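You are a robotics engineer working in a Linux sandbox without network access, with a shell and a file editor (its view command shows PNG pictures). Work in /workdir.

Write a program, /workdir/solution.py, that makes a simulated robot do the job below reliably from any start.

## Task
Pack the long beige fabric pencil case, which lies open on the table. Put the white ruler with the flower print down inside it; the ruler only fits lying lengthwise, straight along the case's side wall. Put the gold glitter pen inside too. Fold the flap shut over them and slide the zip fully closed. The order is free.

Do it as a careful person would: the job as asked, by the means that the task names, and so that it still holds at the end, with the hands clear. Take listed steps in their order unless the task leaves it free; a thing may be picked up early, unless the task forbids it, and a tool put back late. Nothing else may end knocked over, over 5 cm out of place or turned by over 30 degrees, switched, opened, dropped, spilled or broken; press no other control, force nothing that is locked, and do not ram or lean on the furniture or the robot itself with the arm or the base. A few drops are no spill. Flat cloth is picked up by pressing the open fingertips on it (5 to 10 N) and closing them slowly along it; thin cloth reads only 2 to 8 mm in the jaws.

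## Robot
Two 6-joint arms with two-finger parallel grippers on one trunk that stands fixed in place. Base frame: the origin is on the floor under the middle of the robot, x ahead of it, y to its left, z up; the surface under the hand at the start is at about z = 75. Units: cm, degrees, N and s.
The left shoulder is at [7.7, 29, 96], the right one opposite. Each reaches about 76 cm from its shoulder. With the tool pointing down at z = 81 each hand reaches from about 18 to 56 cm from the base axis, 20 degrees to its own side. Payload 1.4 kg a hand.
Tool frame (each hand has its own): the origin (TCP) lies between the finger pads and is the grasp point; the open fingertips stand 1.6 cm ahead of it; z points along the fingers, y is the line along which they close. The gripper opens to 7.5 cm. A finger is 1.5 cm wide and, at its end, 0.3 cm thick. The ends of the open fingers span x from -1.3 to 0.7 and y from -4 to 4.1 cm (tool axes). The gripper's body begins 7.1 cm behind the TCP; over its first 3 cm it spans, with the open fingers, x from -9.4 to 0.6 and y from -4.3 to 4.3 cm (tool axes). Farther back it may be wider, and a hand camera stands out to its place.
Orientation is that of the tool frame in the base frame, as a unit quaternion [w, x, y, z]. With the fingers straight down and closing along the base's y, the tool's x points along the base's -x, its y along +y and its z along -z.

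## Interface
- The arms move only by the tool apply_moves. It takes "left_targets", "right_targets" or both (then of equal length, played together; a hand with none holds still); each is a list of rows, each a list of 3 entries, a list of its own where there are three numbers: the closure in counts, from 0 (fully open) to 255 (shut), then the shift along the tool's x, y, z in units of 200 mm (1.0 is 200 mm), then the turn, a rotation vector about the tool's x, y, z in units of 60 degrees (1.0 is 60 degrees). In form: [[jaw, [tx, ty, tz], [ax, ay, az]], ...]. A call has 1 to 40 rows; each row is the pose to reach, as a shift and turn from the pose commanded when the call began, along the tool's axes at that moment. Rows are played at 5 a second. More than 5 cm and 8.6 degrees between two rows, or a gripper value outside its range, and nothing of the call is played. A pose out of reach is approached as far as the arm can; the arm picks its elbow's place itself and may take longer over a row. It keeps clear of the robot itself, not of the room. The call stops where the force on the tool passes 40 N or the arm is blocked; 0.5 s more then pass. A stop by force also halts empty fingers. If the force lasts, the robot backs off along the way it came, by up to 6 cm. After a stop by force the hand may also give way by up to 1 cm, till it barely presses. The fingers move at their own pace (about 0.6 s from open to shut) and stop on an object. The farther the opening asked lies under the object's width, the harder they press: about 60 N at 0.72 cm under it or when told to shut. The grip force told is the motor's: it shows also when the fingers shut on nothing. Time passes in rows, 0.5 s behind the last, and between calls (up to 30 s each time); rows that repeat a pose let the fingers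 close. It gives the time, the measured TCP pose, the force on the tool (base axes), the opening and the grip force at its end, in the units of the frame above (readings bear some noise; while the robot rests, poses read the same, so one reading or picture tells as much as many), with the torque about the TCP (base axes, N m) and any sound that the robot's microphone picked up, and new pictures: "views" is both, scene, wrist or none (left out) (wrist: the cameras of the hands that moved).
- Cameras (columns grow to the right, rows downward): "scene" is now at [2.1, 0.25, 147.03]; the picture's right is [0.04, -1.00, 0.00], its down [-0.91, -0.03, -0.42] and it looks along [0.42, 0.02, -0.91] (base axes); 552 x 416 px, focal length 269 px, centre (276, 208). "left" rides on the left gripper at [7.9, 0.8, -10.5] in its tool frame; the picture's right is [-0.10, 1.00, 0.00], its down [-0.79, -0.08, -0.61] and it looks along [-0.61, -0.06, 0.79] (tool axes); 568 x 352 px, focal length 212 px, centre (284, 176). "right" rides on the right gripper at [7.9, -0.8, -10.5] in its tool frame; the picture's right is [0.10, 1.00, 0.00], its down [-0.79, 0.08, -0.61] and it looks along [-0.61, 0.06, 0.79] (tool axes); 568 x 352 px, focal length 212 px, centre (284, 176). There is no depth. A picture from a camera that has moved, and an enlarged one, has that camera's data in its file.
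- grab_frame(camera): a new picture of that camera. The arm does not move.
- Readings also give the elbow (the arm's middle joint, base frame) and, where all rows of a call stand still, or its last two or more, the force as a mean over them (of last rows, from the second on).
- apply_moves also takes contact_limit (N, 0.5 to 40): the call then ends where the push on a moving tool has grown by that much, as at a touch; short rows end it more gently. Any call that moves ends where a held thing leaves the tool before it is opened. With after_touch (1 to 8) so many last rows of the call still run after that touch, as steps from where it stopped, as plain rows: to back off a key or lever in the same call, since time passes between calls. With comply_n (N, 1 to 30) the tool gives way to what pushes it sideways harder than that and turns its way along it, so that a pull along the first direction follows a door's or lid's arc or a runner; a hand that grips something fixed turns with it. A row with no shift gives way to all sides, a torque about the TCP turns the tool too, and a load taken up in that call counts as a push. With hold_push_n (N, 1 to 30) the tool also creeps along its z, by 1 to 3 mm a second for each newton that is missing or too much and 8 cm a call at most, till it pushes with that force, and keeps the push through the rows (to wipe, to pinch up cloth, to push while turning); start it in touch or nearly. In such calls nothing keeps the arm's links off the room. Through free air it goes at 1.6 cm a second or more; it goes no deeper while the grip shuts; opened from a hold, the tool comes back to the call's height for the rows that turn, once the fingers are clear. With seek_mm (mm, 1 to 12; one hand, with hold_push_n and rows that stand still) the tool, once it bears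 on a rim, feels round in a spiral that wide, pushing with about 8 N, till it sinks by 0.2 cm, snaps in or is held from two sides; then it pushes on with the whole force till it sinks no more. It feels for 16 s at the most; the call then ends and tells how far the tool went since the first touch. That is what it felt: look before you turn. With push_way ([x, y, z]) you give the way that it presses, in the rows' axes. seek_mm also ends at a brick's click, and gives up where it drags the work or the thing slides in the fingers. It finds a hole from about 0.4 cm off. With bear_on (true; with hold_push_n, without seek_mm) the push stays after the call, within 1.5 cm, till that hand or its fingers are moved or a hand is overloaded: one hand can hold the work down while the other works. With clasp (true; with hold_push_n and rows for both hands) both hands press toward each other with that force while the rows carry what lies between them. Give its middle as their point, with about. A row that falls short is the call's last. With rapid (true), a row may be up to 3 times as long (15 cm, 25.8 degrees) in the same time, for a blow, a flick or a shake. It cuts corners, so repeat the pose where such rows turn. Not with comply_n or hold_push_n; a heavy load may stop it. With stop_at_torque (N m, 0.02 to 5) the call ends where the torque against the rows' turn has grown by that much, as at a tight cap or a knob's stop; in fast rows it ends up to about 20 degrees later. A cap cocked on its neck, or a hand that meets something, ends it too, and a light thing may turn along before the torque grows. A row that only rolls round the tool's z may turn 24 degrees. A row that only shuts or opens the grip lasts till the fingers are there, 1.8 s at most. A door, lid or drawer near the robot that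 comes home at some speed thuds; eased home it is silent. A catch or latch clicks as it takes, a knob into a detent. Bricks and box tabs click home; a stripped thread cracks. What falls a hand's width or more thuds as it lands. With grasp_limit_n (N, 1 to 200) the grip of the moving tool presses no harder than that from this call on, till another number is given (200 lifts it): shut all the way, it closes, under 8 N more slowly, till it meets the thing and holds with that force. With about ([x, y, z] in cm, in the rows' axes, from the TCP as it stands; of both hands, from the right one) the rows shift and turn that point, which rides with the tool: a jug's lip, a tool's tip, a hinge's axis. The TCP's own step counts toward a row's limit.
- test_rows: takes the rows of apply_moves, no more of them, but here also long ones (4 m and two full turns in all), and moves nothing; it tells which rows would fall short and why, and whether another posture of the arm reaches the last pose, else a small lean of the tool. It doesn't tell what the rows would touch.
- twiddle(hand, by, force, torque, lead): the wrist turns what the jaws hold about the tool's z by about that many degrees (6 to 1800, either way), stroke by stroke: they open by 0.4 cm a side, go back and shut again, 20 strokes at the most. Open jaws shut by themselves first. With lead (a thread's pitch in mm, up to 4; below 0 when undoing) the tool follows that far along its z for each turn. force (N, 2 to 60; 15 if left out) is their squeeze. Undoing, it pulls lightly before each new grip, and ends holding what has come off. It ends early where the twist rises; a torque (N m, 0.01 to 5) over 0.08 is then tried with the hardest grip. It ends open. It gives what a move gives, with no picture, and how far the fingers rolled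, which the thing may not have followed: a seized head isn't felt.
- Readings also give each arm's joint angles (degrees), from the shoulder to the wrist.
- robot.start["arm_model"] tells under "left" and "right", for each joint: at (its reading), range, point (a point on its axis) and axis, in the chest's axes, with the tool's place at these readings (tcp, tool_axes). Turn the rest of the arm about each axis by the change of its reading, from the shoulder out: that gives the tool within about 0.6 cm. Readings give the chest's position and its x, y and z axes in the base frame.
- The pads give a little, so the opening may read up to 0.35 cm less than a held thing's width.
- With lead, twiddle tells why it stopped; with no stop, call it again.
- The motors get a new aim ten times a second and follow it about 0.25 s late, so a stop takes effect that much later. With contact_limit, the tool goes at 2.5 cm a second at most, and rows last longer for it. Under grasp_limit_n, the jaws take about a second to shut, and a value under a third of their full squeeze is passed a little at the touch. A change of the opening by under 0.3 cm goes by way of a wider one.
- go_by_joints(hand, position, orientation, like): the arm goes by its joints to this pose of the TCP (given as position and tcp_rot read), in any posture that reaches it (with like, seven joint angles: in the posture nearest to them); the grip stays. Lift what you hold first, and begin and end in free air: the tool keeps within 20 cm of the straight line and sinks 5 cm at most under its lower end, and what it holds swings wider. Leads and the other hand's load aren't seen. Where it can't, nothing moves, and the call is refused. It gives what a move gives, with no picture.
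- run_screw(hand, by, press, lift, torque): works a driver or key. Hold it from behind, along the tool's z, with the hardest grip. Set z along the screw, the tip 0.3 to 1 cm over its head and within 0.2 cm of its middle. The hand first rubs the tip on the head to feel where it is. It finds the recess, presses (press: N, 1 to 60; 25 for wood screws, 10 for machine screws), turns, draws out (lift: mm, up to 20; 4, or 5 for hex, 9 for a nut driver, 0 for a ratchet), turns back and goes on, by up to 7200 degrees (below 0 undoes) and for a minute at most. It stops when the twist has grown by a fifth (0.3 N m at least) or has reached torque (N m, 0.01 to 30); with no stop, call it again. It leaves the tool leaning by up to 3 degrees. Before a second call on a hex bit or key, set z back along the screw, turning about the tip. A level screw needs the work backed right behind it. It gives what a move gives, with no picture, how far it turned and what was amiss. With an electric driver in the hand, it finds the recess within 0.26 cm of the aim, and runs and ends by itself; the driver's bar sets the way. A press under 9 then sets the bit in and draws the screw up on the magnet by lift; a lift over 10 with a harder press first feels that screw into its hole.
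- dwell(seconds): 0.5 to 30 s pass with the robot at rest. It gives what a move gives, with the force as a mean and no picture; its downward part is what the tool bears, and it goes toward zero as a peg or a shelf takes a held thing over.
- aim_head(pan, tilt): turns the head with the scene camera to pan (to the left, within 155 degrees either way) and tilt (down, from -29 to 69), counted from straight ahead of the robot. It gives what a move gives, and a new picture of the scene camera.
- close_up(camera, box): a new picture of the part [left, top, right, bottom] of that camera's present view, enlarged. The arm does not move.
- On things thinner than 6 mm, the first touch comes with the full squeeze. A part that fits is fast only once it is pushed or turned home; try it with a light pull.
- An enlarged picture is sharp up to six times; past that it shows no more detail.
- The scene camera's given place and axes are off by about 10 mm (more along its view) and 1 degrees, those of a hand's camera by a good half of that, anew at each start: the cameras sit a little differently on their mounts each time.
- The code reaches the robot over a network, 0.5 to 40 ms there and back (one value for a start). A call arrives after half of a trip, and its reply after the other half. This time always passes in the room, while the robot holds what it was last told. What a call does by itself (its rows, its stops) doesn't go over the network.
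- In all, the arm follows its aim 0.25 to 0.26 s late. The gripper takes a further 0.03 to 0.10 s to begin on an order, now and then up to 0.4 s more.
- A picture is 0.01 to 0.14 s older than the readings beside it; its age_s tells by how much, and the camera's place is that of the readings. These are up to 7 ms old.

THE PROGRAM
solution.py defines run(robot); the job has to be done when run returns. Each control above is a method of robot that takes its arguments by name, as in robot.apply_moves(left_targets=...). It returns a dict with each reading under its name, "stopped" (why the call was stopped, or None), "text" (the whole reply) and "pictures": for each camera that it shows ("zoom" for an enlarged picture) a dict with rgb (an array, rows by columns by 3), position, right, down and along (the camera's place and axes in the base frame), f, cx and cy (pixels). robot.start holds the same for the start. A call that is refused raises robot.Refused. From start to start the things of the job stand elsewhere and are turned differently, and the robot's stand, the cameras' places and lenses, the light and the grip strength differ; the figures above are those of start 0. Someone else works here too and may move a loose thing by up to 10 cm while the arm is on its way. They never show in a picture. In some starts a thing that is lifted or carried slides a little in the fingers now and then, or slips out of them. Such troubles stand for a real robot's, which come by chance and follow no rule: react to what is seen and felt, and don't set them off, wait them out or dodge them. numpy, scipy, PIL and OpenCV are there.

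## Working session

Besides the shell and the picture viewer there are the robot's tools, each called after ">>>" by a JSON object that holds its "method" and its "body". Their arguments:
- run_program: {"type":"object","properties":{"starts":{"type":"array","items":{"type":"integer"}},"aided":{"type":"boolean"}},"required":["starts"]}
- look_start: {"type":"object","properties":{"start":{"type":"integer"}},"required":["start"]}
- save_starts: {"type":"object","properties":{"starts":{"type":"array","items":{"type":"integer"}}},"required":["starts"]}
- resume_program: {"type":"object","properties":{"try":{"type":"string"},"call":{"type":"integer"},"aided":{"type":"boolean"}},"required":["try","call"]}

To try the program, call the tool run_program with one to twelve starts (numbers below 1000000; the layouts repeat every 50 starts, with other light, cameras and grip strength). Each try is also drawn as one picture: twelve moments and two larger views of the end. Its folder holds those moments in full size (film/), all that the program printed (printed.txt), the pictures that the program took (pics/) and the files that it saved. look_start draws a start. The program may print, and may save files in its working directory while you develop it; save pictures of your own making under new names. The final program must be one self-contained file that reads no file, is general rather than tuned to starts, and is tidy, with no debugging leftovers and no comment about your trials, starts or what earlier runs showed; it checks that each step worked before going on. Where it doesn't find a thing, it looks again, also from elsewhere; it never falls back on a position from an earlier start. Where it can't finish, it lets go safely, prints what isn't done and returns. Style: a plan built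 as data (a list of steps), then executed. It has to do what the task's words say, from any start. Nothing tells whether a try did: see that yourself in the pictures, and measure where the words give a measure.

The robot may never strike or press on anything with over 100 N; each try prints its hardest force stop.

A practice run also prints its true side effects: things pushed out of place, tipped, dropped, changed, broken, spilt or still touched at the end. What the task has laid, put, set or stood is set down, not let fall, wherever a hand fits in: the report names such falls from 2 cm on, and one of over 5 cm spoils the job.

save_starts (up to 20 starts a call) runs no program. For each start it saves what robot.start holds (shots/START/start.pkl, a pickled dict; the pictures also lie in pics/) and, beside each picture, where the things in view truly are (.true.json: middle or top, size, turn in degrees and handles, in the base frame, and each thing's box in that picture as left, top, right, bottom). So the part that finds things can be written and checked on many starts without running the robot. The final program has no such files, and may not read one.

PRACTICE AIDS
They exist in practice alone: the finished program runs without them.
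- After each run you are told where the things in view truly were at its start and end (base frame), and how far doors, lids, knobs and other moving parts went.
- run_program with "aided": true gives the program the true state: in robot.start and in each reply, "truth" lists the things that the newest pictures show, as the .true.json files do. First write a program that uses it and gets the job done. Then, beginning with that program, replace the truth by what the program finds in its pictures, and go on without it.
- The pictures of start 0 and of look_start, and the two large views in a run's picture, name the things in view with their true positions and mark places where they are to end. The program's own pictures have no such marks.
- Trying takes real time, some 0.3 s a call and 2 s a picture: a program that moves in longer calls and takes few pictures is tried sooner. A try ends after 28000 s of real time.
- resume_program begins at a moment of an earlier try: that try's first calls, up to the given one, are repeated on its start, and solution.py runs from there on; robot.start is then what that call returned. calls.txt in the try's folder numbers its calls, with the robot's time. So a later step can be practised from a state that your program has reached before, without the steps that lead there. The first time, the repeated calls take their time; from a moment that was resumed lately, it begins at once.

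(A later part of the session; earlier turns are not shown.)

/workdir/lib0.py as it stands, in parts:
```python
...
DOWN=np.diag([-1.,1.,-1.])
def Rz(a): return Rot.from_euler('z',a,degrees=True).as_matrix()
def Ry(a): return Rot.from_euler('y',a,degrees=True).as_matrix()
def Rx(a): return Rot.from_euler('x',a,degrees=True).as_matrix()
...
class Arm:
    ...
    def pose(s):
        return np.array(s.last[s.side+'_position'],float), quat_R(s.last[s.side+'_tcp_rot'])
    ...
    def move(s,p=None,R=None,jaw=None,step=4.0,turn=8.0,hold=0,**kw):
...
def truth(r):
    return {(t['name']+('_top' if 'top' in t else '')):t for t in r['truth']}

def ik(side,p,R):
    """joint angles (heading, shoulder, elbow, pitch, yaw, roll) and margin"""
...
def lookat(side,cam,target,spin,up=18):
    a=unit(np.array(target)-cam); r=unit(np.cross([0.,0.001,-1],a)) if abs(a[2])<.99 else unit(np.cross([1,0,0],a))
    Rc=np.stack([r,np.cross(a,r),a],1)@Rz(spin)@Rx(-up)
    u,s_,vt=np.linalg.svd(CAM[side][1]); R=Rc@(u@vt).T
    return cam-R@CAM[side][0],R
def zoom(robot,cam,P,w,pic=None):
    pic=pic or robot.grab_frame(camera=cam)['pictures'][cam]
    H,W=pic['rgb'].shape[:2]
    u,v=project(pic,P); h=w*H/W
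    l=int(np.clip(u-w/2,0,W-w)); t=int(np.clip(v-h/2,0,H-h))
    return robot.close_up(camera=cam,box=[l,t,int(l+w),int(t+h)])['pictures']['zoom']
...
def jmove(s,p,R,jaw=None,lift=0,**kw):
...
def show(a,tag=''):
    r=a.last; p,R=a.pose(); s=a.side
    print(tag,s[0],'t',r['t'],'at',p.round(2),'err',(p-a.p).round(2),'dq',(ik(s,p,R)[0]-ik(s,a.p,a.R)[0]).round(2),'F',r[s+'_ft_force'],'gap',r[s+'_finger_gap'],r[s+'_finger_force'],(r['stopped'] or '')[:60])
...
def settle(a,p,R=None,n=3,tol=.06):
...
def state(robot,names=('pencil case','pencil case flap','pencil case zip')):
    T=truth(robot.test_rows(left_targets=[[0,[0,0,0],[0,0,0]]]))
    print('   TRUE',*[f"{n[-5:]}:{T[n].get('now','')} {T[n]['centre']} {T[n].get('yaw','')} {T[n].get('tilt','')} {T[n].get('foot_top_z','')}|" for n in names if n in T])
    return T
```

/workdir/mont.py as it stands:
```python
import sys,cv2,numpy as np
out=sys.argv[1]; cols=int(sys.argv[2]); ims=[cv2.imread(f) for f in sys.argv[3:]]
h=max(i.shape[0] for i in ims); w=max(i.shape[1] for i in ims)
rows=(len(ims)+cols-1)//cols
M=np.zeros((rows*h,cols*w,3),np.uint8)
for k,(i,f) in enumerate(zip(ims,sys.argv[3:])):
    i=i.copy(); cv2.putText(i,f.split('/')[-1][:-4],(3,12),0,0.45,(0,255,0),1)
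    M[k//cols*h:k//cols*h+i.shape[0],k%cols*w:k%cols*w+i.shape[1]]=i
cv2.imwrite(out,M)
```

View /workdir/m.png

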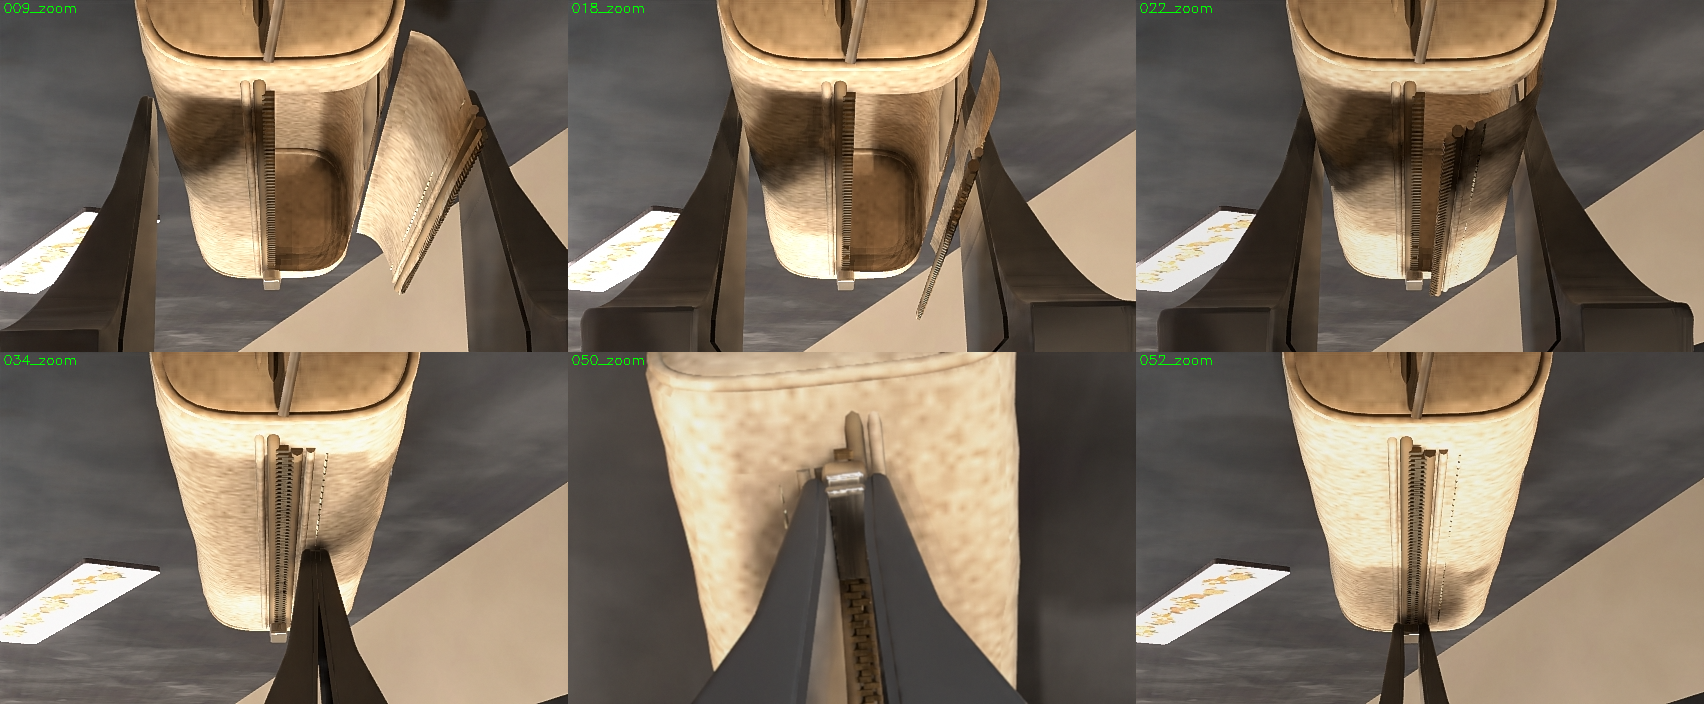

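```bash
cd /workdir; cat > ex5.py <<'E'
def run(robot):
    L,Rr=Arm(robot,'left'),Arm(robot,'right')
    S=lambda:state(robot,('pencil case','floral ruler'))
    c=np.array([36.7,27.3,75.]); R=Rz(-104)@DOWN
    if ik('left',c+[0,0,2],Rz(76)@DOWN)[1]>ik('left',c+[0,0,2],R)[1]: R=Rz(76)@DOWN
    g=c-R[:,0]*4.5
    L.jmove(g+[0,0,5],R,90); settle(L,g+[0,0,2.5],R)
    L.move(L.p-[0,0,1.6],step=.5); L.move(jaw=255,hold=5,grasp_limit_n=15); show(L)
    L.move(g+[0,0,9],step=1)
    H=np.array([40,0,86.])
    RL=Rx(-45)@DOWN; RR=Rx(45)@DOWN
    pL=H-RL@[4.5,0,1.5]; print(ik('left',pL,RL))
    L.jmove(pL,RL); settle(L,pL,RL); T=S()
    H=np.array(T['floral ruler']['centre'])
    pR=H-RR@[0,0,1.6+.3]; print(ik('right',pR,RR))
    Rr.jmove(pR-RR[:,2]*5,RR,170); zoom(robot,'right',H,280)
    Rr.move(pR-RR[:,2]*1,step=1); print(settle(Rr,pR,RR)); show(Rr); S()
    zoom(robot,'right',H,280); zoom(robot,'left',H,280)
    Rr.move(jaw=255,hold=5,grasp_limit_n=40); show(Rr); show(L); S()
    L.move(jaw=90,hold=2); L.move(L.p-RL[:,2]*6); S()
    zoom(robot,'left',H,280)
    L.jmove([30,30,92],DOWN)
    Rr.jmove([40,-5,86],DOWN); settle(Rr,[40,-5,86],DOWN); show(Rr); S()
    Rr.move(R=Ry(10)@DOWN); show(Rr); S()
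    zoom(robot,'right',Rr.p-[0,0,1.6],280)
    Rr.jmove([40,-5,86],Rz(-90)@DOWN); zoom(robot,'scene',Rr.p,92)
    Rr.jmove([40,-5,86],Rz(90)@DOWN); zoom(robot,'scene',Rr.p,92)
E
cat lib0.py ex5.py > solution.py
```

```text
(no output)
```

>>> {"method": "run_program", "body": {"starts": [0], "aided": true}}

```text
start 0: the program ran to its end; ended at 46 s after 47 calls; force stops 0; side effects: none; picture: runs/011_start0/film.png
truly, at the start (base frame, cm): floral ruler middle [36.7, 27.3, 75.1], turned -14.0 degrees; pencil case top [33.3, 1.5, 75.3], turned -76.0 degrees; glitter pen middle [46.1, -27.7, 75.6], turned 6.0 degrees; pencil case flap middle [30.2, 0.7, 78.9], turned to 110.0 degrees (shut 0.0, open 110.0); pencil case zip middle [31.5, 8.9, 79.5], slid to 16.0 (shut 0.0, open 16.0); key ring middle [35.6, -9.4, 76.9], turned to -0.2 degrees (shut -5.0, open 110.0); pencil case middle [33.3, 1.5, 77.0], turned -76.0 degrees; zebra bookmark middle [58.3, -17.2, 76.5], turned -90.0 degrees; bird bookmark middle [60.2, -11.6, 76.5], turned -90.0 degrees; wrapped craft mat middle [58.1, -28.9, 75.1], turned -91.0 degrees; wrapped notebook middle [62.4, -15.1, 75.8], turned -90.0 degrees; tape dispenser middle [66.0, 11.5, 78.6], turned -4.0 degrees; pencil middle [64.2, -23.4, 75.4], turned -180.0 degrees; bear sticky note pack middle [57.6, -38.0, 75.2], turned -90.0 degrees; glue tape roller middle [64.8, -28.3, 75.7], turned -90.0 degrees; heart corner bookmark middle [68.1, -18.6, 76.6], turned -90.0 degrees
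truly, at the end (base frame, cm): floral ruler middle [39.8, 2.7, 75.1], turned -154.0 degrees; pencil case top [33.3, 1.5, 75.3], turned -76.0 degrees; glitter pen middle [46.1, -27.7, 75.6], turned 6.0 degrees; pencil case flap middle [30.2, 0.7, 78.9], turned to 110.0 degrees (shut 0.0, open 110.0); key ring middle [35.6, -9.4, 76.9], turned to -0.2 degrees (shut -5.0, open 110.0); pencil case middle [33.3, 1.5, 77.0], turned -76.0 degrees; bird bookmark middle [60.2, -11.6, 76.5], turned -90.0 degrees; zebra bookmark middle [58.3, -17.2, 76.5], turned -90.0 degrees; wrapped notebook middle [62.4, -15.1, 75.8], turned -90.0 degrees; wrapped craft mat middle [58.1, -28.9, 75.1], turned -91.0 degrees; metal feather bookmark middle [69.6, -12.4, 76.6], turned -90.0 degrees; tape dispenser middle [66.0, 11.5, 78.6], turned -4.0 degrees; heart corner bookmark middle [68.1, -18.6, 76.6], turned -90.0 degrees; glue tape roller middle [64.8, -28.3, 75.7], turned -90.0 degrees; highlighter cap middle [74.2, -10.6, 75.6], turned -90.0 degrees; highlighter middle [74.2, -15.9, 75.6], turned -90.0 degrees
truly, parts that move: pencil case flap turns from 0 (shut) to 110 (open) degrees: 110 at the start, 110 to 110 on the way, 110 at the end; pencil case zip slides from 0 (shut) to 160 (open) mm: 160 at the start, 160 to 160 on the way, 160 at the end; key ring turns from -5 (shut) to 110 (open) degrees: -0.2 at the start, -0.2 to -0.2 on the way, -0.2 at the end; letter scale tare button slides from 0 (shut) to 2 (open) mm: -0 at the start, -0 to -0 on the way, -0 at the end; stapler arm turns from 0 (shut) to 9 (open) degrees: -0 at the start, -0 to -0 on the way, -0 at the end; pen button slides from 0 (shut) to 4 (open) mm: -0 at the start, -0 to -0 on the way, -0 at the end
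 l t 9.4 at [38.27 31.56 76.52] err [0.17 0.03 0.32] dq [-0.03 -0.56 -0.08  0.21  0.08  0.15] F [-0.6, 0.4, 2.4] gap 3.04 12.9 
(array([-21.8246101 ,  43.62101372,  81.91338139,  34.07215139,
       -41.02784811,  29.52503853]), np.float64(44.29321972181828))
   TRUE  case: [33.3, 1.5, 77.0] -76.0 0 [75.0, 79.0]| ruler: [39.9, -1.2, 84.4] -92.0 49 [81.1, 87.7]|
(array([ 22.28634338,  35.25623224,  99.89305502,  24.08220093,
        40.86553294, -30.09733181]), np.float64(47.134467063475896))
[-0.05  0.09 -0.12]
 r t 22.8 at [39.85 -2.45 85.62] err [-0.02 -0.08 -0.2 ] dq [-0.2   0.61 -0.4   0.54  0.39 -0.07] F [8.0, 1.3, -0.5] gap 2.51 0.0 
   TRUE  case: [33.3, 1.5, 77.0] -76.0 0 [75.0, 79.0]| ruler: [40.0, -1.3, 84.2] -92.0 50 [80.5, 87.8]|
   >> stopped in row 1 (left hand): the held thing left the tool; the commanded pose is now the measured one
 r t 24.2 at [39.88 -2.5  85.43] err [0. 0. 0.] dq [0. 0. 0. 0. 0. 0.] F [-1.2, -1.2, -0.2] gap 0.0 0.1 stopped in row 1 (left hand): the held thing left the tool; 
 l t 17.1 at [44.39  1.16 86.83] err [ 0.09 -0.12  0.39] dq [-0.22 -0.7   0.13 -0.3   0.47 -0.17] F [0.9, -1.1, 0.2] gap 3.03 12.5 
   TRUE  case: [33.3, 1.5, 77.0] -76.0 0 [75.0, 79.0]| ruler: [39.8, 2.7, 75.1] -154.0 0 [75.0, 75.2]|
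   TRUE  case: [33.3, 1.5, 77.0] -76.0 0 [75.0, 79.0]| ruler: [39.8, 2.7, 75.1] -154.0 0 [75.0, 75.2]|
 r t 32.8 at [40.11 -4.74 86.11] err [ 0.19 -0.04  0.3 ] dq [-0.21 -0.54  0.16 -0.27  0.05 -0.07] F [4.5, 2.7, 1.0] gap 0.0 0.0 
   TRUE  case: [33.3, 1.5, 77.0] -76.0 0 [75.0, 79.0]| ruler: [39.8, 2.7, 75.1] -154.0 0 [75.0, 75.2]|
 r t 33.8 at [39.9  -4.56 86.13] err [-0.02  0.14  0.32] dq [ 0.24 -0.84  0.61 -0.42 -0.31 -0.64] F [-9.3, -4.4, -1.2] gap 0.0 0.1 
   TRUE  case: [33.3, 1.5, 77.0] -76.0 0 [75.0, 79.0]| ruler: [39.8, 2.7, 75.1] -154.0 0 [75.0, 75.2]|
   >> right hand out of reach, approached as far as the arm can: row 14 (row 14: joint 6 at its end (1 is at the shoulder); short by 0.1 cm and 3.0 degrees)
```

```bash
cd /workdir; python3 mont.py m.png 3 $(ls runs/011_start0/pics/*zoom.png | sed -n '1,3p')
```

```text
(no output)
```

View /workdir/m.png

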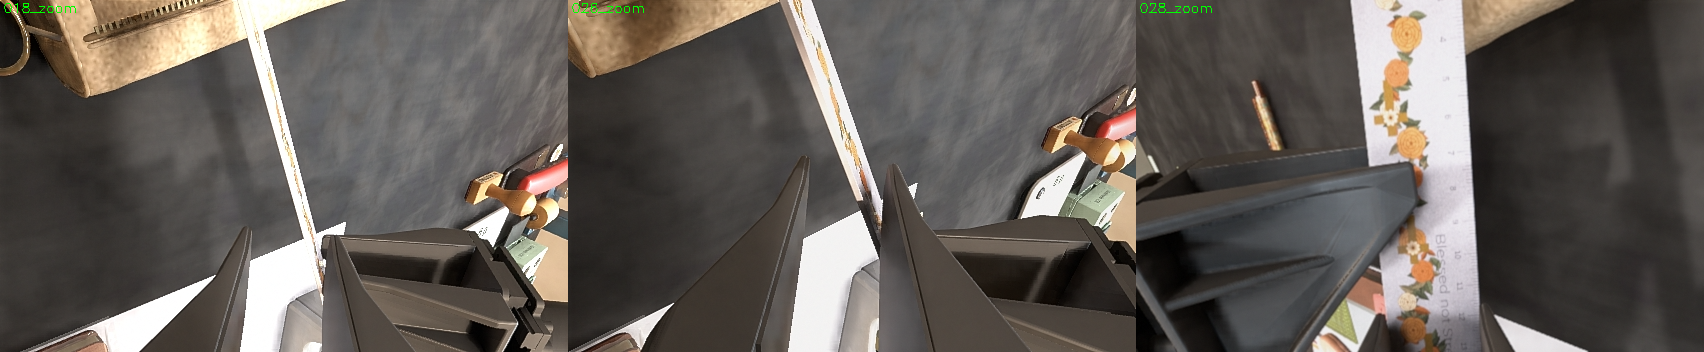

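```bash
cd /workdir; python3 - <<'E'
from lib0 import *
res=[]
for x in [34,38,42,46]:
 for y in [-6,0,6]:
  for yaw in range(-180,180,15):
    for a in range(-90,91,15):
      for sg in (1,-1):
        RL=Rz(yaw)@Rx(a)@DOWN
        H=np.array([x,y,85.]); pL=H-RL@[0,0,1.5]
        RR=np.stack([-RL[:,0],sg*RL[:,2],np.cross(-RL[:,0],sg*RL[:,2])],1)
        if RR[2,2]>.01: continue
        pR=H+RL[:,0]*2.5-RR@[0,0,1.6]
        res.append((round(min(ik('left',pL,RL)[1],ik('right',pR,RR)[1])),x,y,yaw,a,sg))
for sg in (1,-1): print(sorted([r for r in res if r[-1]==sg])[::-1][:12])
E
```

```text
[(29, 34, 6, -30, -30, 1), (29, 34, 6, -30, -45, 1), (24, 38, 6, -30, -30, 1), (24, 34, 0, -30, -45, 1), (24, 34, 0, -30, -60, 1), (22, 38, 0, -30, -30, 1), (20, 38, 6, -30, -45, 1), (20, 38, 0, -30, -45, 1), (20, 34, 6, -30, -60, 1), (20, 34, 6, -45, -30, 1), (20, 34, 6, -60, -15, 1), (18, 38, 0, -30, -60, 1)]
[(26, 34, -6, -150, 60, -1), (25, 34, -6, -150, 45, -1), (21, 34, 0, -150, 45, -1), (20, 34, 0, -150, 30, -1), (19, 38, -6, -150, 60, -1), (18, 34, 0, -150, 60, -1), (16, 42, -6, -165, 75, -1), (16, 34, -6, -120, 75, -1), (16, 34, -6, -150, 30, -1), (15, 38, -6, -150, 45, -1), (15, 34, -6, -135, 60, -1), (14, 38, -6, -165, 75, -1)]
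```

```bash
cd /workdir; cat > ex5.py <<'E'
def run(robot):
    L,Rr=Arm(robot,'left'),Arm(robot,'right')
    S=lambda:state(robot,('pencil case','floral ruler'))
    c=np.array([36.7,27.3,75.]); R=Rz(-104)@DOWN
    if ik('left',c+[0,0,2],Rz(76)@DOWN)[1]>ik('left',c+[0,0,2],R)[1]: R=Rz(76)@DOWN
    g=c
    L.jmove(g+[0,0,5],R,90); settle(L,g+[0,0,2.5],R)
    L.move(L.p-[0,0,1.6],step=.5); L.move(jaw=255,hold=5,grasp_limit_n=20); show(L)
    L.move(g+[0,0,9],step=1); S()
    H=np.array([38,3,86.]); sg=1
    RL=Rz(-30)@Rx(-40)@DOWN; RR=np.stack([-RL[:,0],sg*RL[:,2],np.cross(-RL[:,0],sg*RL[:,2])],1)
    pL=H-RL@[0,0,1.5]
    L.jmove(pL,RL); settle(L,pL,RL); T=S()
    H=np.array(T['floral ruler']['centre'])
    pR=H+RL[:,0]*2.5-RR@[0,0,1.6]-RL[:,2]*.15
    Rr.jmove(pR-RR[:,2]*5,RR,170); zoom(robot,'right',H,280)
    Rr.move(pR-RR[:,2]*1,step=1); print(settle(Rr,pR,RR)); show(Rr); S()
    Rr.move(jaw=225,hold=2)
    zoom(robot,'right',H,200); zoom(robot,'left',H,200)
    Rr.move(jaw=255,hold=5,grasp_limit_n=200); show(Rr); show(L); S()
    L.move(jaw=90,hold=2); L.move(L.p-RL[:,2]*6); S()
    zoom(robot,'left',H,280)
    L.jmove([30,30,92],DOWN)
    Rr.jmove([40,-5,86],DOWN); settle(Rr,[40,-5,86],DOWN); show(Rr); S()
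    Rr.move(R=Ry(10)@DOWN); show(Rr); S()
    robot.dwell(seconds=20); S()
    zoom(robot,'right',Rr.p-[0,0,1.6],280)
    Rr.jmove([40,-5,86],Rz(-80)@DOWN); zoom(robot,'scene',Rr.p,92)
    Rr.jmove([40,-5,86],Rz(90)@DOWN); zoom(robot,'scene',Rr.p,92)
E
cat lib0.py ex5.py > solution.py
```

```text
(no output)
```

>>> {"method": "run_program", "body": {"starts": [0], "aided": true}}

```text
start 0: the program ran to its end; ended at 74 s after 51 calls; force stops 0; side effects: ruler is still touched; picture: runs/012_start0/film.png
truly, at the start (base frame, cm): floral ruler middle [36.7, 27.3, 75.1], turned -14.0 degrees; pencil case top [33.3, 1.5, 75.3], turned -76.0 degrees; glitter pen middle [46.1, -27.7, 75.6], turned 6.0 degrees; pencil case flap middle [30.2, 0.7, 78.9], turned to 110.0 degrees (shut 0.0, open 110.0); pencil case zip middle [31.5, 8.9, 79.5], slid to 16.0 (shut 0.0, open 16.0); key ring middle [35.6, -9.4, 76.9], turned to -0.2 degrees (shut -5.0, open 110.0); pencil case middle [33.3, 1.5, 77.0], turned -76.0 degrees; zebra bookmark middle [58.3, -17.2, 76.5], turned -90.0 degrees; bird bookmark middle [60.2, -11.6, 76.5], turned -90.0 degrees; wrapped craft mat middle [58.1, -28.9, 75.1], turned -91.0 degrees; wrapped notebook middle [62.4, -15.1, 75.8], turned -90.0 degrees; tape dispenser middle [66.0, 11.5, 78.6], turned -4.0 degrees; pencil middle [64.2, -23.4, 75.4], turned -180.0 degrees; bear sticky note pack middle [57.6, -38.0, 75.2], turned -90.0 degrees; glue tape roller middle [64.8, -28.3, 75.7], turned -90.0 degrees; heart corner bookmark middle [68.1, -18.6, 76.6], turned -90.0 degrees
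truly, at the end (base frame, cm): floral ruler middle [40.2, -7.6, 84.1], turned 72.0 degrees; pencil case top [33.3, 1.5, 75.3], turned -76.0 degrees; glitter pen middle [46.1, -27.7, 75.6], turned 6.0 degrees; pencil case flap middle [30.2, 0.7, 78.9], turned to 110.0 degrees (shut 0.0, open 110.0); key ring middle [35.6, -9.4, 76.9], turned to -0.2 degrees (shut -5.0, open 110.0); pencil case middle [33.3, 1.5, 77.0], turned -76.0 degrees; bird bookmark middle [60.2, -11.6, 76.5], turned -90.0 degrees; zebra bookmark middle [58.3, -17.2, 76.5], turned -90.0 degrees; wrapped notebook middle [62.4, -15.1, 75.8], turned -90.0 degrees; wrapped craft mat middle [58.1, -28.9, 75.1], turned -91.0 degrees; tape dispenser middle [66.0, 11.5, 78.6], turned -4.0 degrees; heart corner bookmark middle [68.1, -18.6, 76.6], turned -90.0 degrees; glue tape roller middle [64.8, -28.3, 75.7], turned -90.0 degrees; bear sticky note pack middle [57.6, -38.0, 75.2], turned -90.0 degrees; correction tape roller middle [70.2, -28.3, 75.7], turned -90.0 degrees; stapler arm middle [55.5, 58.8, 79.1], turned to -0.0 degrees (shut 0.0, open 9.0)
truly, parts that move: pencil case flap turns from 0 (shut) to 110 (open) degrees: 110 at the start, 110 to 110 on the way, 110 at the end; pencil case zip slides from 0 (shut) to 160 (open) mm: 160 at the start, 160 to 160 on the way, 160 at the end; key ring turns from -5 (shut) to 110 (open) degrees: -0.2 at the start, -0.2 to -0.2 on the way, -0.2 at the end; letter scale tare button slides from 0 (shut) to 2 (open) mm: -0 at the start, -0 to -0 on the way, -0 at the end; stapler arm turns from 0 (shut) to 9 (open) degrees: -0 at the start, -0 to -0 on the way, -0 at the end; pen button slides from 0 (shut) to 4 (open) mm: -0 at the start, -0 to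 -0 on the way, -0 at the end
 l t 9.2 at [36.41 27.21 76.45] err [-0.11  0.06  0.47] dq [ 0.23 -0.83 -0.06  1.06 -0.22 -0.13] F [1.1, 0.9, 5.2] gap 3.03 17.3 
   TRUE  case: [33.3, 1.5, 77.0] -76.0 0 [75.0, 79.0]| ruler: [36.3, 27.3, 82.1] -15.0 0 [82.0, 82.2]|
   TRUE  case: [33.3, 1.5, 77.0] -76.0 0 [75.0, 79.0]| ruler: [38.0, 3.0, 85.4] -121.0 38 [84.2, 86.6]|
[ 0.11 -0.01  0.07]
 r t 26.7 at [35.38  3.26 86.61] err [ 0.02  0.06 -0.26] dq [-0.02  0.46 -0.49  0.64  0.13  0.02] F [1.8, 2.6, -0.7] gap 2.48 0.1 
   TRUE  case: [33.3, 1.5, 77.0] -76.0 0 [75.0, 79.0]| ruler: [37.9, 3.0, 85.4] -122.0 38 [84.2, 86.7]|
   >> stopped in row 2 (left hand): the held thing left the tool; the commanded pose is now the measured one
 r t 29.2 at [35.35  3.35 86.69] err [0. 0. 0.] dq [0. 0. 0. 0. 0. 0.] F [0.9, -0.6, 0.5] gap 0.11 60.1 stopped in row 2 (left hand): the held thing left the tool; 
 l t 18.3 at [38.26  3.82 86.79] err [ 0.06  0.26 -0.6 ] dq [ 0.22  0.56  0.3  -0.39  0.48  0.01] F [5.9, -2.5, -0.5] gap 2.98 17.8 
   TRUE  case: [33.3, 1.5, 77.0] -76.0 0 [75.0, 79.0]| ruler: [37.8, 2.7, 85.2] -122.0 41 [83.9, 86.4]|
   TRUE  case: [33.3, 1.5, 77.0] -76.0 0 [75.0, 79.0]| ruler: [37.8, 2.7, 85.2] -122.0 41 [83.9, 86.5]|
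 r t 40.4 at [39.98 -5.05 85.91] err [ 0.03  0.25 -0.14] dq [ 0.31  0.38 -0.37 -0.11 -0.15 -0.11] F [7.3, 5.1, 0.5] gap 0.11 59.7 
   TRUE  case: [33.3, 1.5, 77.0] -76.0 0 [75.0, 79.0]| ruler: [38.1, -5.4, 84.4] 72.0 88 [82.7, 86.0]|
 r t 41.3 at [39.92 -5.2  86.28] err [-0.03  0.1   0.23] dq [ 0.24 -0.87  0.87 -0.64 -0.33 -0.29] F [-9.8, -6.4, -0.8] gap 0.11 60.0 
   TRUE  case: [33.3, 1.5, 77.0] -76.0 0 [75.0, 79.0]| ruler: [38.0, -5.4, 85.2] 10.0 88 [82.3, 88.1]|
   TRUE  case: [33.3, 1.5, 77.0] -76.0 0 [75.0, 79.0]| ruler: [38.0, -5.4, 85.2] 10.0 88 [82.3, 88.0]|
```

```bash
cd /workdir; python3 mont.py m.png 3 $(ls runs/012_start0/pics/*zoom.png | sed -n '2,7p'); tail -14 runs/012_start0/calls.txt | tr '\n' ';'
cat > ex6.py <<'E'
def run(robot):
    L,Rr=Arm(robot,'left'),Arm(robot,'right'); Rr.jaw=255
    S=lambda:state(robot,('pencil case','floral ruler'))
    c=np.array([33.3,1.5,75.]);Rc=Rz(-76)
    W=lambda x,y,z: c+Rc@[x,y,z]
    p,RL=lookat('left',W(-28,-3,14),W(0,0,3),180,22); L.jmove(p,RL)
    Z=lambda:zoom(robot,'left',W(0,0,3),130)
    R=Rc@DOWN
    off=np.array([1.9,0,1.5]); corr=np.zeros(3)
    Rr.jmove(W(0,-1.1,8)-R@off,R); settle(Rr,W(0,-1.1,7)-R@off,R); T=S()
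    corr=W(0,-1.1,7)-T['floral ruler']['centre']-(W(0,-1.1,7)-R@off-Rr.pose()[0]); print(corr)
    def go(x,y,z,**k):
        settle(Rr,W(x,y,z)-R@off+corr,R,**k); show(Rr); T=S()
        print('  in case',(Rc.T@(np.array(T['floral ruler']['centre'])-T['pencil case']['centre'])+[0,0,2]).round(2))
    go(0,-1.1,6); Z()
    for z in [5.3,4.8,4]: go(0,-1.1,z,n=1)
    Z()
E
cat lib0.py ex6.py > solution.py
```

```text
38 40.4 s apply_moves;39 40.4 s test_rows;40 41.3 s apply_moves;41 41.4 s test_rows;42 61.9 s dwell;43 61.9 s test_rows;44 62.0 s grab_frame;45 62.0 s close_up;46 65.4 s apply_moves;47 65.4 s grab_frame;48 65.4 s close_up;49 74.0 s apply_moves;50 74.0 s grab_frame;51 74.1 s close_up;
```

View /workdir/m.png

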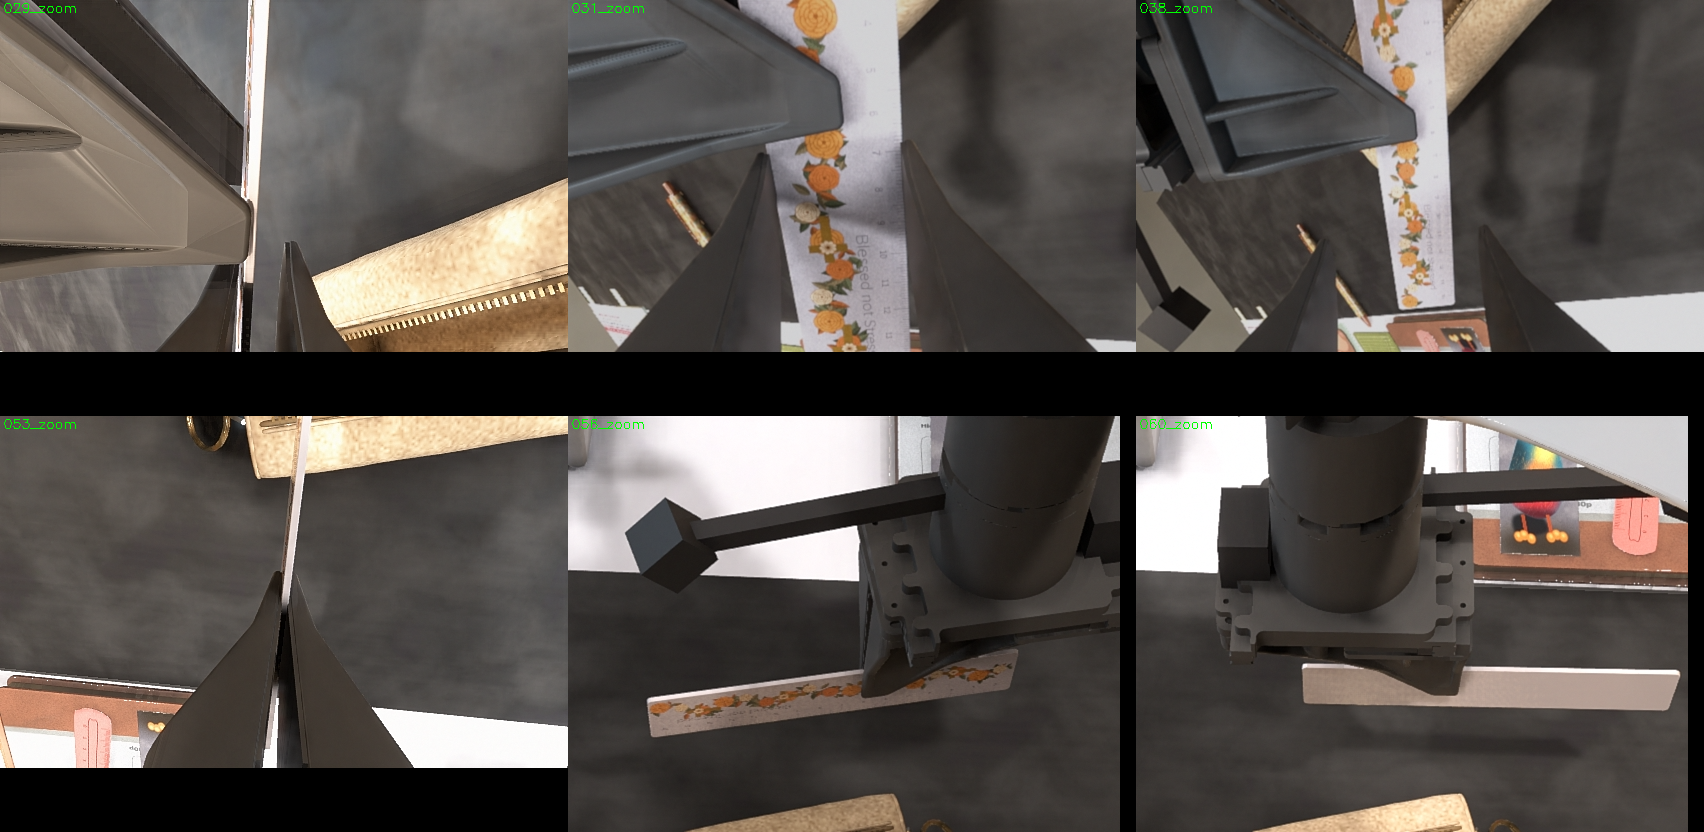

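>>> {"method": "resume_program", "body": {"try": "012_start0", "call": 38, "aided": true}}

```text
start 0: the program ran to its end; ended at 54 s after 20 calls; force stops 0; side effects: ruler is still touched; picture: runs/013_start0/film.png
truly, at the start (base frame, cm): floral ruler middle [36.7, 27.3, 75.1], turned -14.0 degrees; pencil case top [33.3, 1.5, 75.3], turned -76.0 degrees; glitter pen middle [46.1, -27.7, 75.6], turned 6.0 degrees; pencil case flap middle [30.2, 0.7, 78.9], turned to 110.0 degrees (shut 0.0, open 110.0); pencil case zip middle [31.5, 8.9, 79.5], slid to 16.0 (shut 0.0, open 16.0); key ring middle [35.6, -9.4, 76.9], turned to -0.2 degrees (shut -5.0, open 110.0); pencil case middle [33.3, 1.5, 77.0], turned -76.0 degrees; zebra bookmark middle [58.3, -17.2, 76.5], turned -90.0 degrees; bird bookmark middle [60.2, -11.6, 76.5], turned -90.0 degrees; wrapped craft mat middle [58.1, -28.9, 75.1], turned -91.0 degrees; wrapped notebook middle [62.4, -15.1, 75.8], turned -90.0 degrees; tape dispenser middle [66.0, 11.5, 78.6], turned -4.0 degrees; pencil middle [64.2, -23.4, 75.4], turned -180.0 degrees; bear sticky note pack middle [57.6, -38.0, 75.2], turned -90.0 degrees; glue tape roller middle [64.8, -28.3, 75.7], turned -90.0 degrees; heart corner bookmark middle [68.1, -18.6, 76.6], turned -90.0 degrees
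truly, at the end (base frame, cm): floral ruler middle [32.1, 0.9, 79.3], turned 85.0 degrees; pencil case top [33.3, 1.5, 75.3], turned -76.0 degrees; glitter pen middle [46.1, -27.7, 75.6], turned 6.0 degrees; pencil case flap middle [30.2, 0.7, 78.9], turned to 110.0 degrees (shut 0.0, open 110.0); pencil case zip middle [31.5, 8.9, 79.5], slid to 16.0 (shut 0.0, open 16.0); pencil case middle [33.3, 1.5, 77.0], turned -76.0 degrees; pen button middle [38.8, -28.5, 75.5], slid to -0.0 (shut 0.0, open 0.4); bird bookmark middle [60.2, -11.6, 76.5], turned -90.0 degrees; zebra bookmark middle [58.3, -17.2, 76.5], turned -90.0 degrees; wrapped notebook middle [62.4, -15.1, 75.8], turned -90.0 degrees; tape dispenser middle [66.0, 11.5, 78.6], turned -4.0 degrees; wrapped craft mat middle [58.1, -28.9, 75.1], turned -91.0 degrees; pencil middle [64.2, -23.4, 75.4], turned -180.0 degrees; metal feather bookmark middle [69.6, -12.4, 76.6], turned -90.0 degrees; heart corner bookmark middle [68.1, -18.6, 76.6], turned -90.0 degrees; rubber stamp middle [55.0, 44.0, 78.9], turned -90.0 degrees
truly, parts that move: pencil case flap turns from 0 (shut) to 110 (open) degrees: 110 at the start, 110 to 110 on the way, 110 at the end; pencil case zip slides from 0 (shut) to 160 (open) mm: 160 at the start, 160 to 160 on the way, 160 at the end; key ring turns from -5 (shut) to 110 (open) degrees: -0.2 at the start, -0.2 to -0.2 on the way, -0.2 at the end; letter scale tare button slides from 0 (shut) to 2 (open) mm: -0 at the start, -0 to -0 on the way, -0 at the end; stapler arm turns from 0 (shut) to 9 (open) degrees: -0 at the start, -0 to -0 on the way, -0 at the end; pen button slides from 0 (shut) to 4 (open) mm: -0 at the start, -0 to -0 on the way, -0 at the end
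   >> right hand out of reach, approached as far as the arm can: row 1 (row 1: joint 6 at its end (1 is at the shoulder); short by 0.5 cm and 1.0 degrees)
   TRUE  case: [33.3, 1.5, 77.0] -76.0 0 [75.0, 79.0]| ruler: [32.3, 0.5, 81.4] 83.0 89 [79.5, 83.3]|
[-0.2696516   0.66356188  0.19      ]
   >> right hand out of reach, approached as far as the arm can: row 1 (row 1: joint 6 at its end (1 is at the shoulder); short by 1.3 cm and 0.0 degrees)
   >> right hand out of reach, approached as far as the arm can: row 1 (row 1: joint 6 at its end (1 is at the shoulder); short by 0.8 cm and 1.0 degrees)
   >> right hand out of reach, approached as far as the arm can: row 1 (row 1: joint 6 at its end (1 is at the shoulder); short by 0.7 cm and 1.0 degrees)
 r t 51.0 at [32.59 -0.34 82.75] err [0. 0. 0.] dq [0. 0. 0. 0. 0. 0.] F [-2.6, -2.3, 0.5] gap 0.11 59.8 
   TRUE  case: [33.3, 1.5, 77.0] -76.0 0 [75.0, 79.0]| ruler: [32.4, 0.9, 81.1] 86.0 89 [79.2, 83.0]|
  in case [ 0.36 -1.02  6.1 ]
   >> right hand out of reach, approached as far as the arm can: row 1 (row 1: joint 6 at its end (1 is at the shoulder); short by 0.8 cm and 1.0 degrees)
 r t 51.9 at [ 3.269e+01 -4.000e-02  8.237e+01] err [0. 0. 0.] dq [0. 0. 0. 0. 0. 0.] F [1.4, -1.2, 2.5] gap 0.11 60.0 
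   TRUE  case: [33.3, 1.5, 77.0] -76.0 0 [75.0, 79.0]| ruler: [32.5, 1.2, 80.7] 98.0 90 [78.9, 82.5]|
  in case [ 0.1  -0.85  5.7 ]
   >> right hand out of reach, approached as far as the arm can: row 2 (row 2: joint 6 at its end (1 is at the shoulder); short by 0.8 cm and 1.0 degrees)
 r t 52.8 at [32.43 -0.23 81.69] err [0. 0. 0.] dq [0. 0. 0. 0. 0. 0.] F [-0.2, -0.7, 1.5] gap 0.11 60.5 
   TRUE  case: [33.3, 1.5, 77.0] -76.0 0 [75.0, 79.0]| ruler: [32.3, 1.0, 80.0] 87.0 89 [78.1, 81.9]|
  in case [ 0.24 -1.09  5.  ]
   >> right hand out of reach, approached as far as the arm can: row 2 (row 2: joint 6 at its end (1 is at the shoulder); short by 0.8 cm and 1.0 degrees)
 r t 53.8 at [32.28 -0.32 80.97] err [0. 0. 0.] dq [0. 0. 0. 0. 0. 0.] F [1.5, 1.2, 0.7] gap 0.11 60.0 
   TRUE  case: [33.3, 1.5, 77.0] -76.0 0 [75.0, 79.0]| ruler: [32.1, 0.9, 79.3] 85.0 89 [77.4, 81.2]|
  in case [ 0.29 -1.31  4.3 ]
```

```bash
cd /workdir; cat > ex6.py <<'E'
def run(robot):
    L,Rr=Arm(robot,'left'),Arm(robot,'right'); Rr.jaw=255
    c=np.array([33.3,1.5,75.]);Rc=Rz(-76)
    W=lambda x,y,z: c+Rc@[x,y,z]
    p,RL=lookat('left',W(-24,-14,16),W(0,0,3),180,22); L.jmove(p,RL)
    Z=lambda:zoom(robot,'left',W(0,0,3),130)
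    R=Rz(104)@DOWN
    off=np.array([1.9,0,1.5]); corr=np.zeros(3)
    def S():
        T=truth(robot.test_rows(left_targets=[[0,[0,0,0],[0,0,0]]])); C=T['pencil case']; r=T['floral ruler']
        print('ruler in case',(Rc.T@(np.array(r['centre'])-C['centre'])+[0,0,2]).round(2),np.round(np.array(r['foot_top_z'])-75,1),'case',(Rc.T@(C['centre']-c)).round(2),C['yaw'],C['tilt'],'F',Rr.last['right_ft_force'],'z err',round(Rr.pose()[0][2]-Rr.p[2],2)); return T
    Rr.jmove(W(0,-1.1,8)-R@off,R); settle(Rr,W(0,-1.1,7)-R@off,R); T=S()
    corr=W(0,-1.1,7)-T['floral ruler']['centre']-(W(0,-1.1,7)-R@off-Rr.pose()[0]); print(corr)
    def go(x,y,z,**k):
        settle(Rr,W(x,y,z)-R@off+corr,R,**k); S()
    go(0,-1.1,6)
    go(0,-1.1,4.6); Z()
    go(1.2,-1.1,4.6); go(0,-1.1,4.6);go(-.8,-1.1,4.6)
    go(0,-1.1,4.6); go(0,-.1,4.6); go(0,-1.1,4.6); go(0,-2.1,4.0); go(0,-1.4,4)
    go(0,-1.4,2.2); go(0,-1.4,1.3,n=1); Z()
    go(0,-1.4,2.1); go(1.2,-1.4,2.1); go(-.8,-1.4,2.1); go(0,-1.4,2.1)
    go(0,0,2.1); go(0,-1.1,2.1); go(0,-2.2,2.1)
E
cat lib0.py ex6.py > solution.py
```

```text
(no output)
```

>>> {"method": "resume_program", "body": {"try": "012_start0", "call": 38, "aided": true}}

```text
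start 0: the program ran to its end; ended at 92 s after 83 calls; force stops 0; side effects: ruler is still touched; pencil case is still touched; picture: runs/014_start0/film.png
truly, at the start (base frame, cm): floral ruler middle [36.7, 27.3, 75.1], turned -14.0 degrees; pencil case top [33.3, 1.5, 75.3], turned -76.0 degrees; glitter pen middle [46.1, -27.7, 75.6], turned 6.0 degrees; pencil case flap middle [30.2, 0.7, 78.9], turned to 110.0 degrees (shut 0.0, open 110.0); pencil case zip middle [31.5, 8.9, 79.5], slid to 16.0 (shut 0.0, open 16.0); key ring middle [35.6, -9.4, 76.9], turned to -0.2 degrees (shut -5.0, open 110.0); pencil case middle [33.3, 1.5, 77.0], turned -76.0 degrees; zebra bookmark middle [58.3, -17.2, 76.5], turned -90.0 degrees; bird bookmark middle [60.2, -11.6, 76.5], turned -90.0 degrees; wrapped craft mat middle [58.1, -28.9, 75.1], turned -91.0 degrees; wrapped notebook middle [62.4, -15.1, 75.8], turned -90.0 degrees; tape dispenser middle [66.0, 11.5, 78.6], turned -4.0 degrees; pencil middle [64.2, -23.4, 75.4], turned -180.0 degrees; bear sticky note pack middle [57.6, -38.0, 75.2], turned -90.0 degrees; glue tape roller middle [64.8, -28.3, 75.7], turned -90.0 degrees; heart corner bookmark middle [68.1, -18.6, 76.6], turned -90.0 degrees
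truly, at the end (base frame, cm): floral ruler middle [31.5, 0.8, 77.0], turned 116.0 degrees; pencil case top [32.8, 1.5, 75.3], turned -75.0 degrees; glitter pen middle [46.1, -27.7, 75.6], turned 6.0 degrees; pencil case flap middle [29.8, 0.7, 78.8], turned to 110.0 degrees (shut 0.0, open 110.0); pencil case zip middle [30.9, 8.8, 79.5], slid to 16.0 (shut 0.0, open 16.0); pencil case middle [32.8, 1.5, 77.0], turned -75.0 degrees; bird bookmark middle [60.2, -11.6, 76.5], turned -90.0 degrees; zebra bookmark middle [58.3, -17.2, 76.5], turned -90.0 degrees; tape dispenser middle [66.0, 11.5, 78.6], turned -4.0 degrees; wrapped notebook middle [62.4, -15.1, 75.8], turned -90.0 degrees; metal feather bookmark middle [69.6, -12.4, 76.6], turned -90.0 degrees; wrapped craft mat middle [58.1, -28.9, 75.1], turned -91.0 degrees; pencil middle [64.2, -23.4, 75.4], turned -180.0 degrees; heart corner bookmark middle [68.1, -18.6, 76.6], turned -90.0 degrees
truly, parts that move: pencil case flap turns from 0 (shut) to 110 (open) degrees: 110 at the start, 110 to 110 on the way, 110 at the end; pencil case zip slides from 0 (shut) to 160 (open) mm: 160 at the start, 160 to 160 on the way, 160 at the end; key ring turns from -5 (shut) to 110 (open) degrees: -0.2 at the start, -3.4 to -0.2 on the way, -3.4 at the end; pen button slides from 0 (shut) to 4 (open) mm: -0 at the start, -0 to -0 on the way, -0 at the end
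ruler in case [ 0.68 -0.99  7.  ] [5.2 8.8] case [0. 0. 2.] -76.0 0 F [-0.9, -0.7, -0.9] z err -0.15
[-0.2003484   0.43643812 -0.06      ]
ruler in case [-0.02 -0.92  5.9 ] [4.2 7.7] case [0. 0. 2.] -76.0 0 F [-0.8, -3.4, 0.1] z err 0.18
ruler in case [ 0.19 -0.87  4.5 ] [2.7 6.3] case [0. 0. 2.] -76.0 0 F [-0.8, -0.7, -1.8] z err -0.72
ruler in case [ 0.39 -0.92  4.6 ] [2.8 6.3] case [ 1.12 -0.07  2.  ] -76.0 0 F [-0.3, -0.3, -2.0] z err -0.75
ruler in case [-0.51 -1.21  4.2 ] [2.4 6. ] case [ 0.8 -0.1  2. ] -76.0 0 F [1.9, 2.1, -0.5] z err -0.46
ruler in case [-0.73 -0.85  4.8 ] [3.  6.6] case [0. 0. 2.] -77.0 0 F [-4.0, -5.8, -1.0] z err -0.53
ruler in case [ 0.24 -1.09  4.6 ] [2.8 6.4] case [0. 0. 2.] -77.0 0 F [-3.4, -7.3, 0.1] z err 0.04
ruler in case [ 0.61 -0.46  4.1 ] [2.2 6. ] case [-0.07  0.12  2.  ] -78.0 0 F [6.2, 6.3, -2.4] z err -0.59
ruler in case [ 0.05 -1.04  4.8 ] [3.  6.5] case [0.02 0.1  2.  ] -78.0 0 F [2.7, 3.6, -0.5] z err 0.15
ruler in case [ 0.03 -1.55  4.  ] [2.2 5.8] case [ 0.12 -0.34  2.  ] -76.0 0 F [-4.1, -6.0, 0.4] z err -0.09
ruler in case [ 0.41 -1.24  3.6 ] [1.7 5.4] case [ 0.12 -0.34  2.  ] -76.0 0 F [2.8, 4.3, -0.8] z err -0.55
ruler in case [ 0.17 -0.97  2.1 ] [0.3 3.9] case [ 0.12 -0.34  2.  ] -76.0 0 F [-3.1, -5.2, 1.8] z err 0.5
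ruler in case [ 0.17 -0.97  2.  ] [0.3 3.8] case [ 0.12 -0.34  2.  ] -76.0 0 F [3.6, 3.6, 5.6] z err 1.15
ruler in case [ 0.19 -0.87  2.2 ] [0.4 3.9] case [ 0.12 -0.34  2.  ] -76.0 0 F [-0.7, -1.2, -0.3] z err 0.23
ruler in case [ 0.53 -0.75  2.2 ] [0.5 4. ] case [ 0.8  -0.51  2.  ] -76.0 0 F [-2.8, -4.5, 0.9] z err 0.14
ruler in case [-0.48 -0.7   2.  ] [0.3 3.7] case [-0.15 -0.58  2.  ] -76.0 0 F [5.1, 7.7, -0.6] z err -0.18
ruler in case [ 0.39 -0.92  2.5 ] [0.7 4.2] case [-0.15 -0.58  2.  ] -76.0 0 F [-2.0, -3.8, 0.9] z err 0.08
ruler in case [ 0.44 -0.32  2.  ] [0.6 4.1] case [-0.12  0.34  2.4 ] -74.0 14 F [3.1, 4.5, 6.5] z err 1.39
ruler in case [ 0.46 -1.04  2.1 ] [0.4 3.9] case [-0.12 -0.07  2.  ] -74.0 0 F [-4.6, -7.2, 1.9] z err 0.25
ruler in case [ 0.36 -1.43  2.  ] [0.3 3.8] case [-0.12 -0.49  2.  ] -75.0 0 F [3.4, 1.7, -0.5] z err -0.19
```

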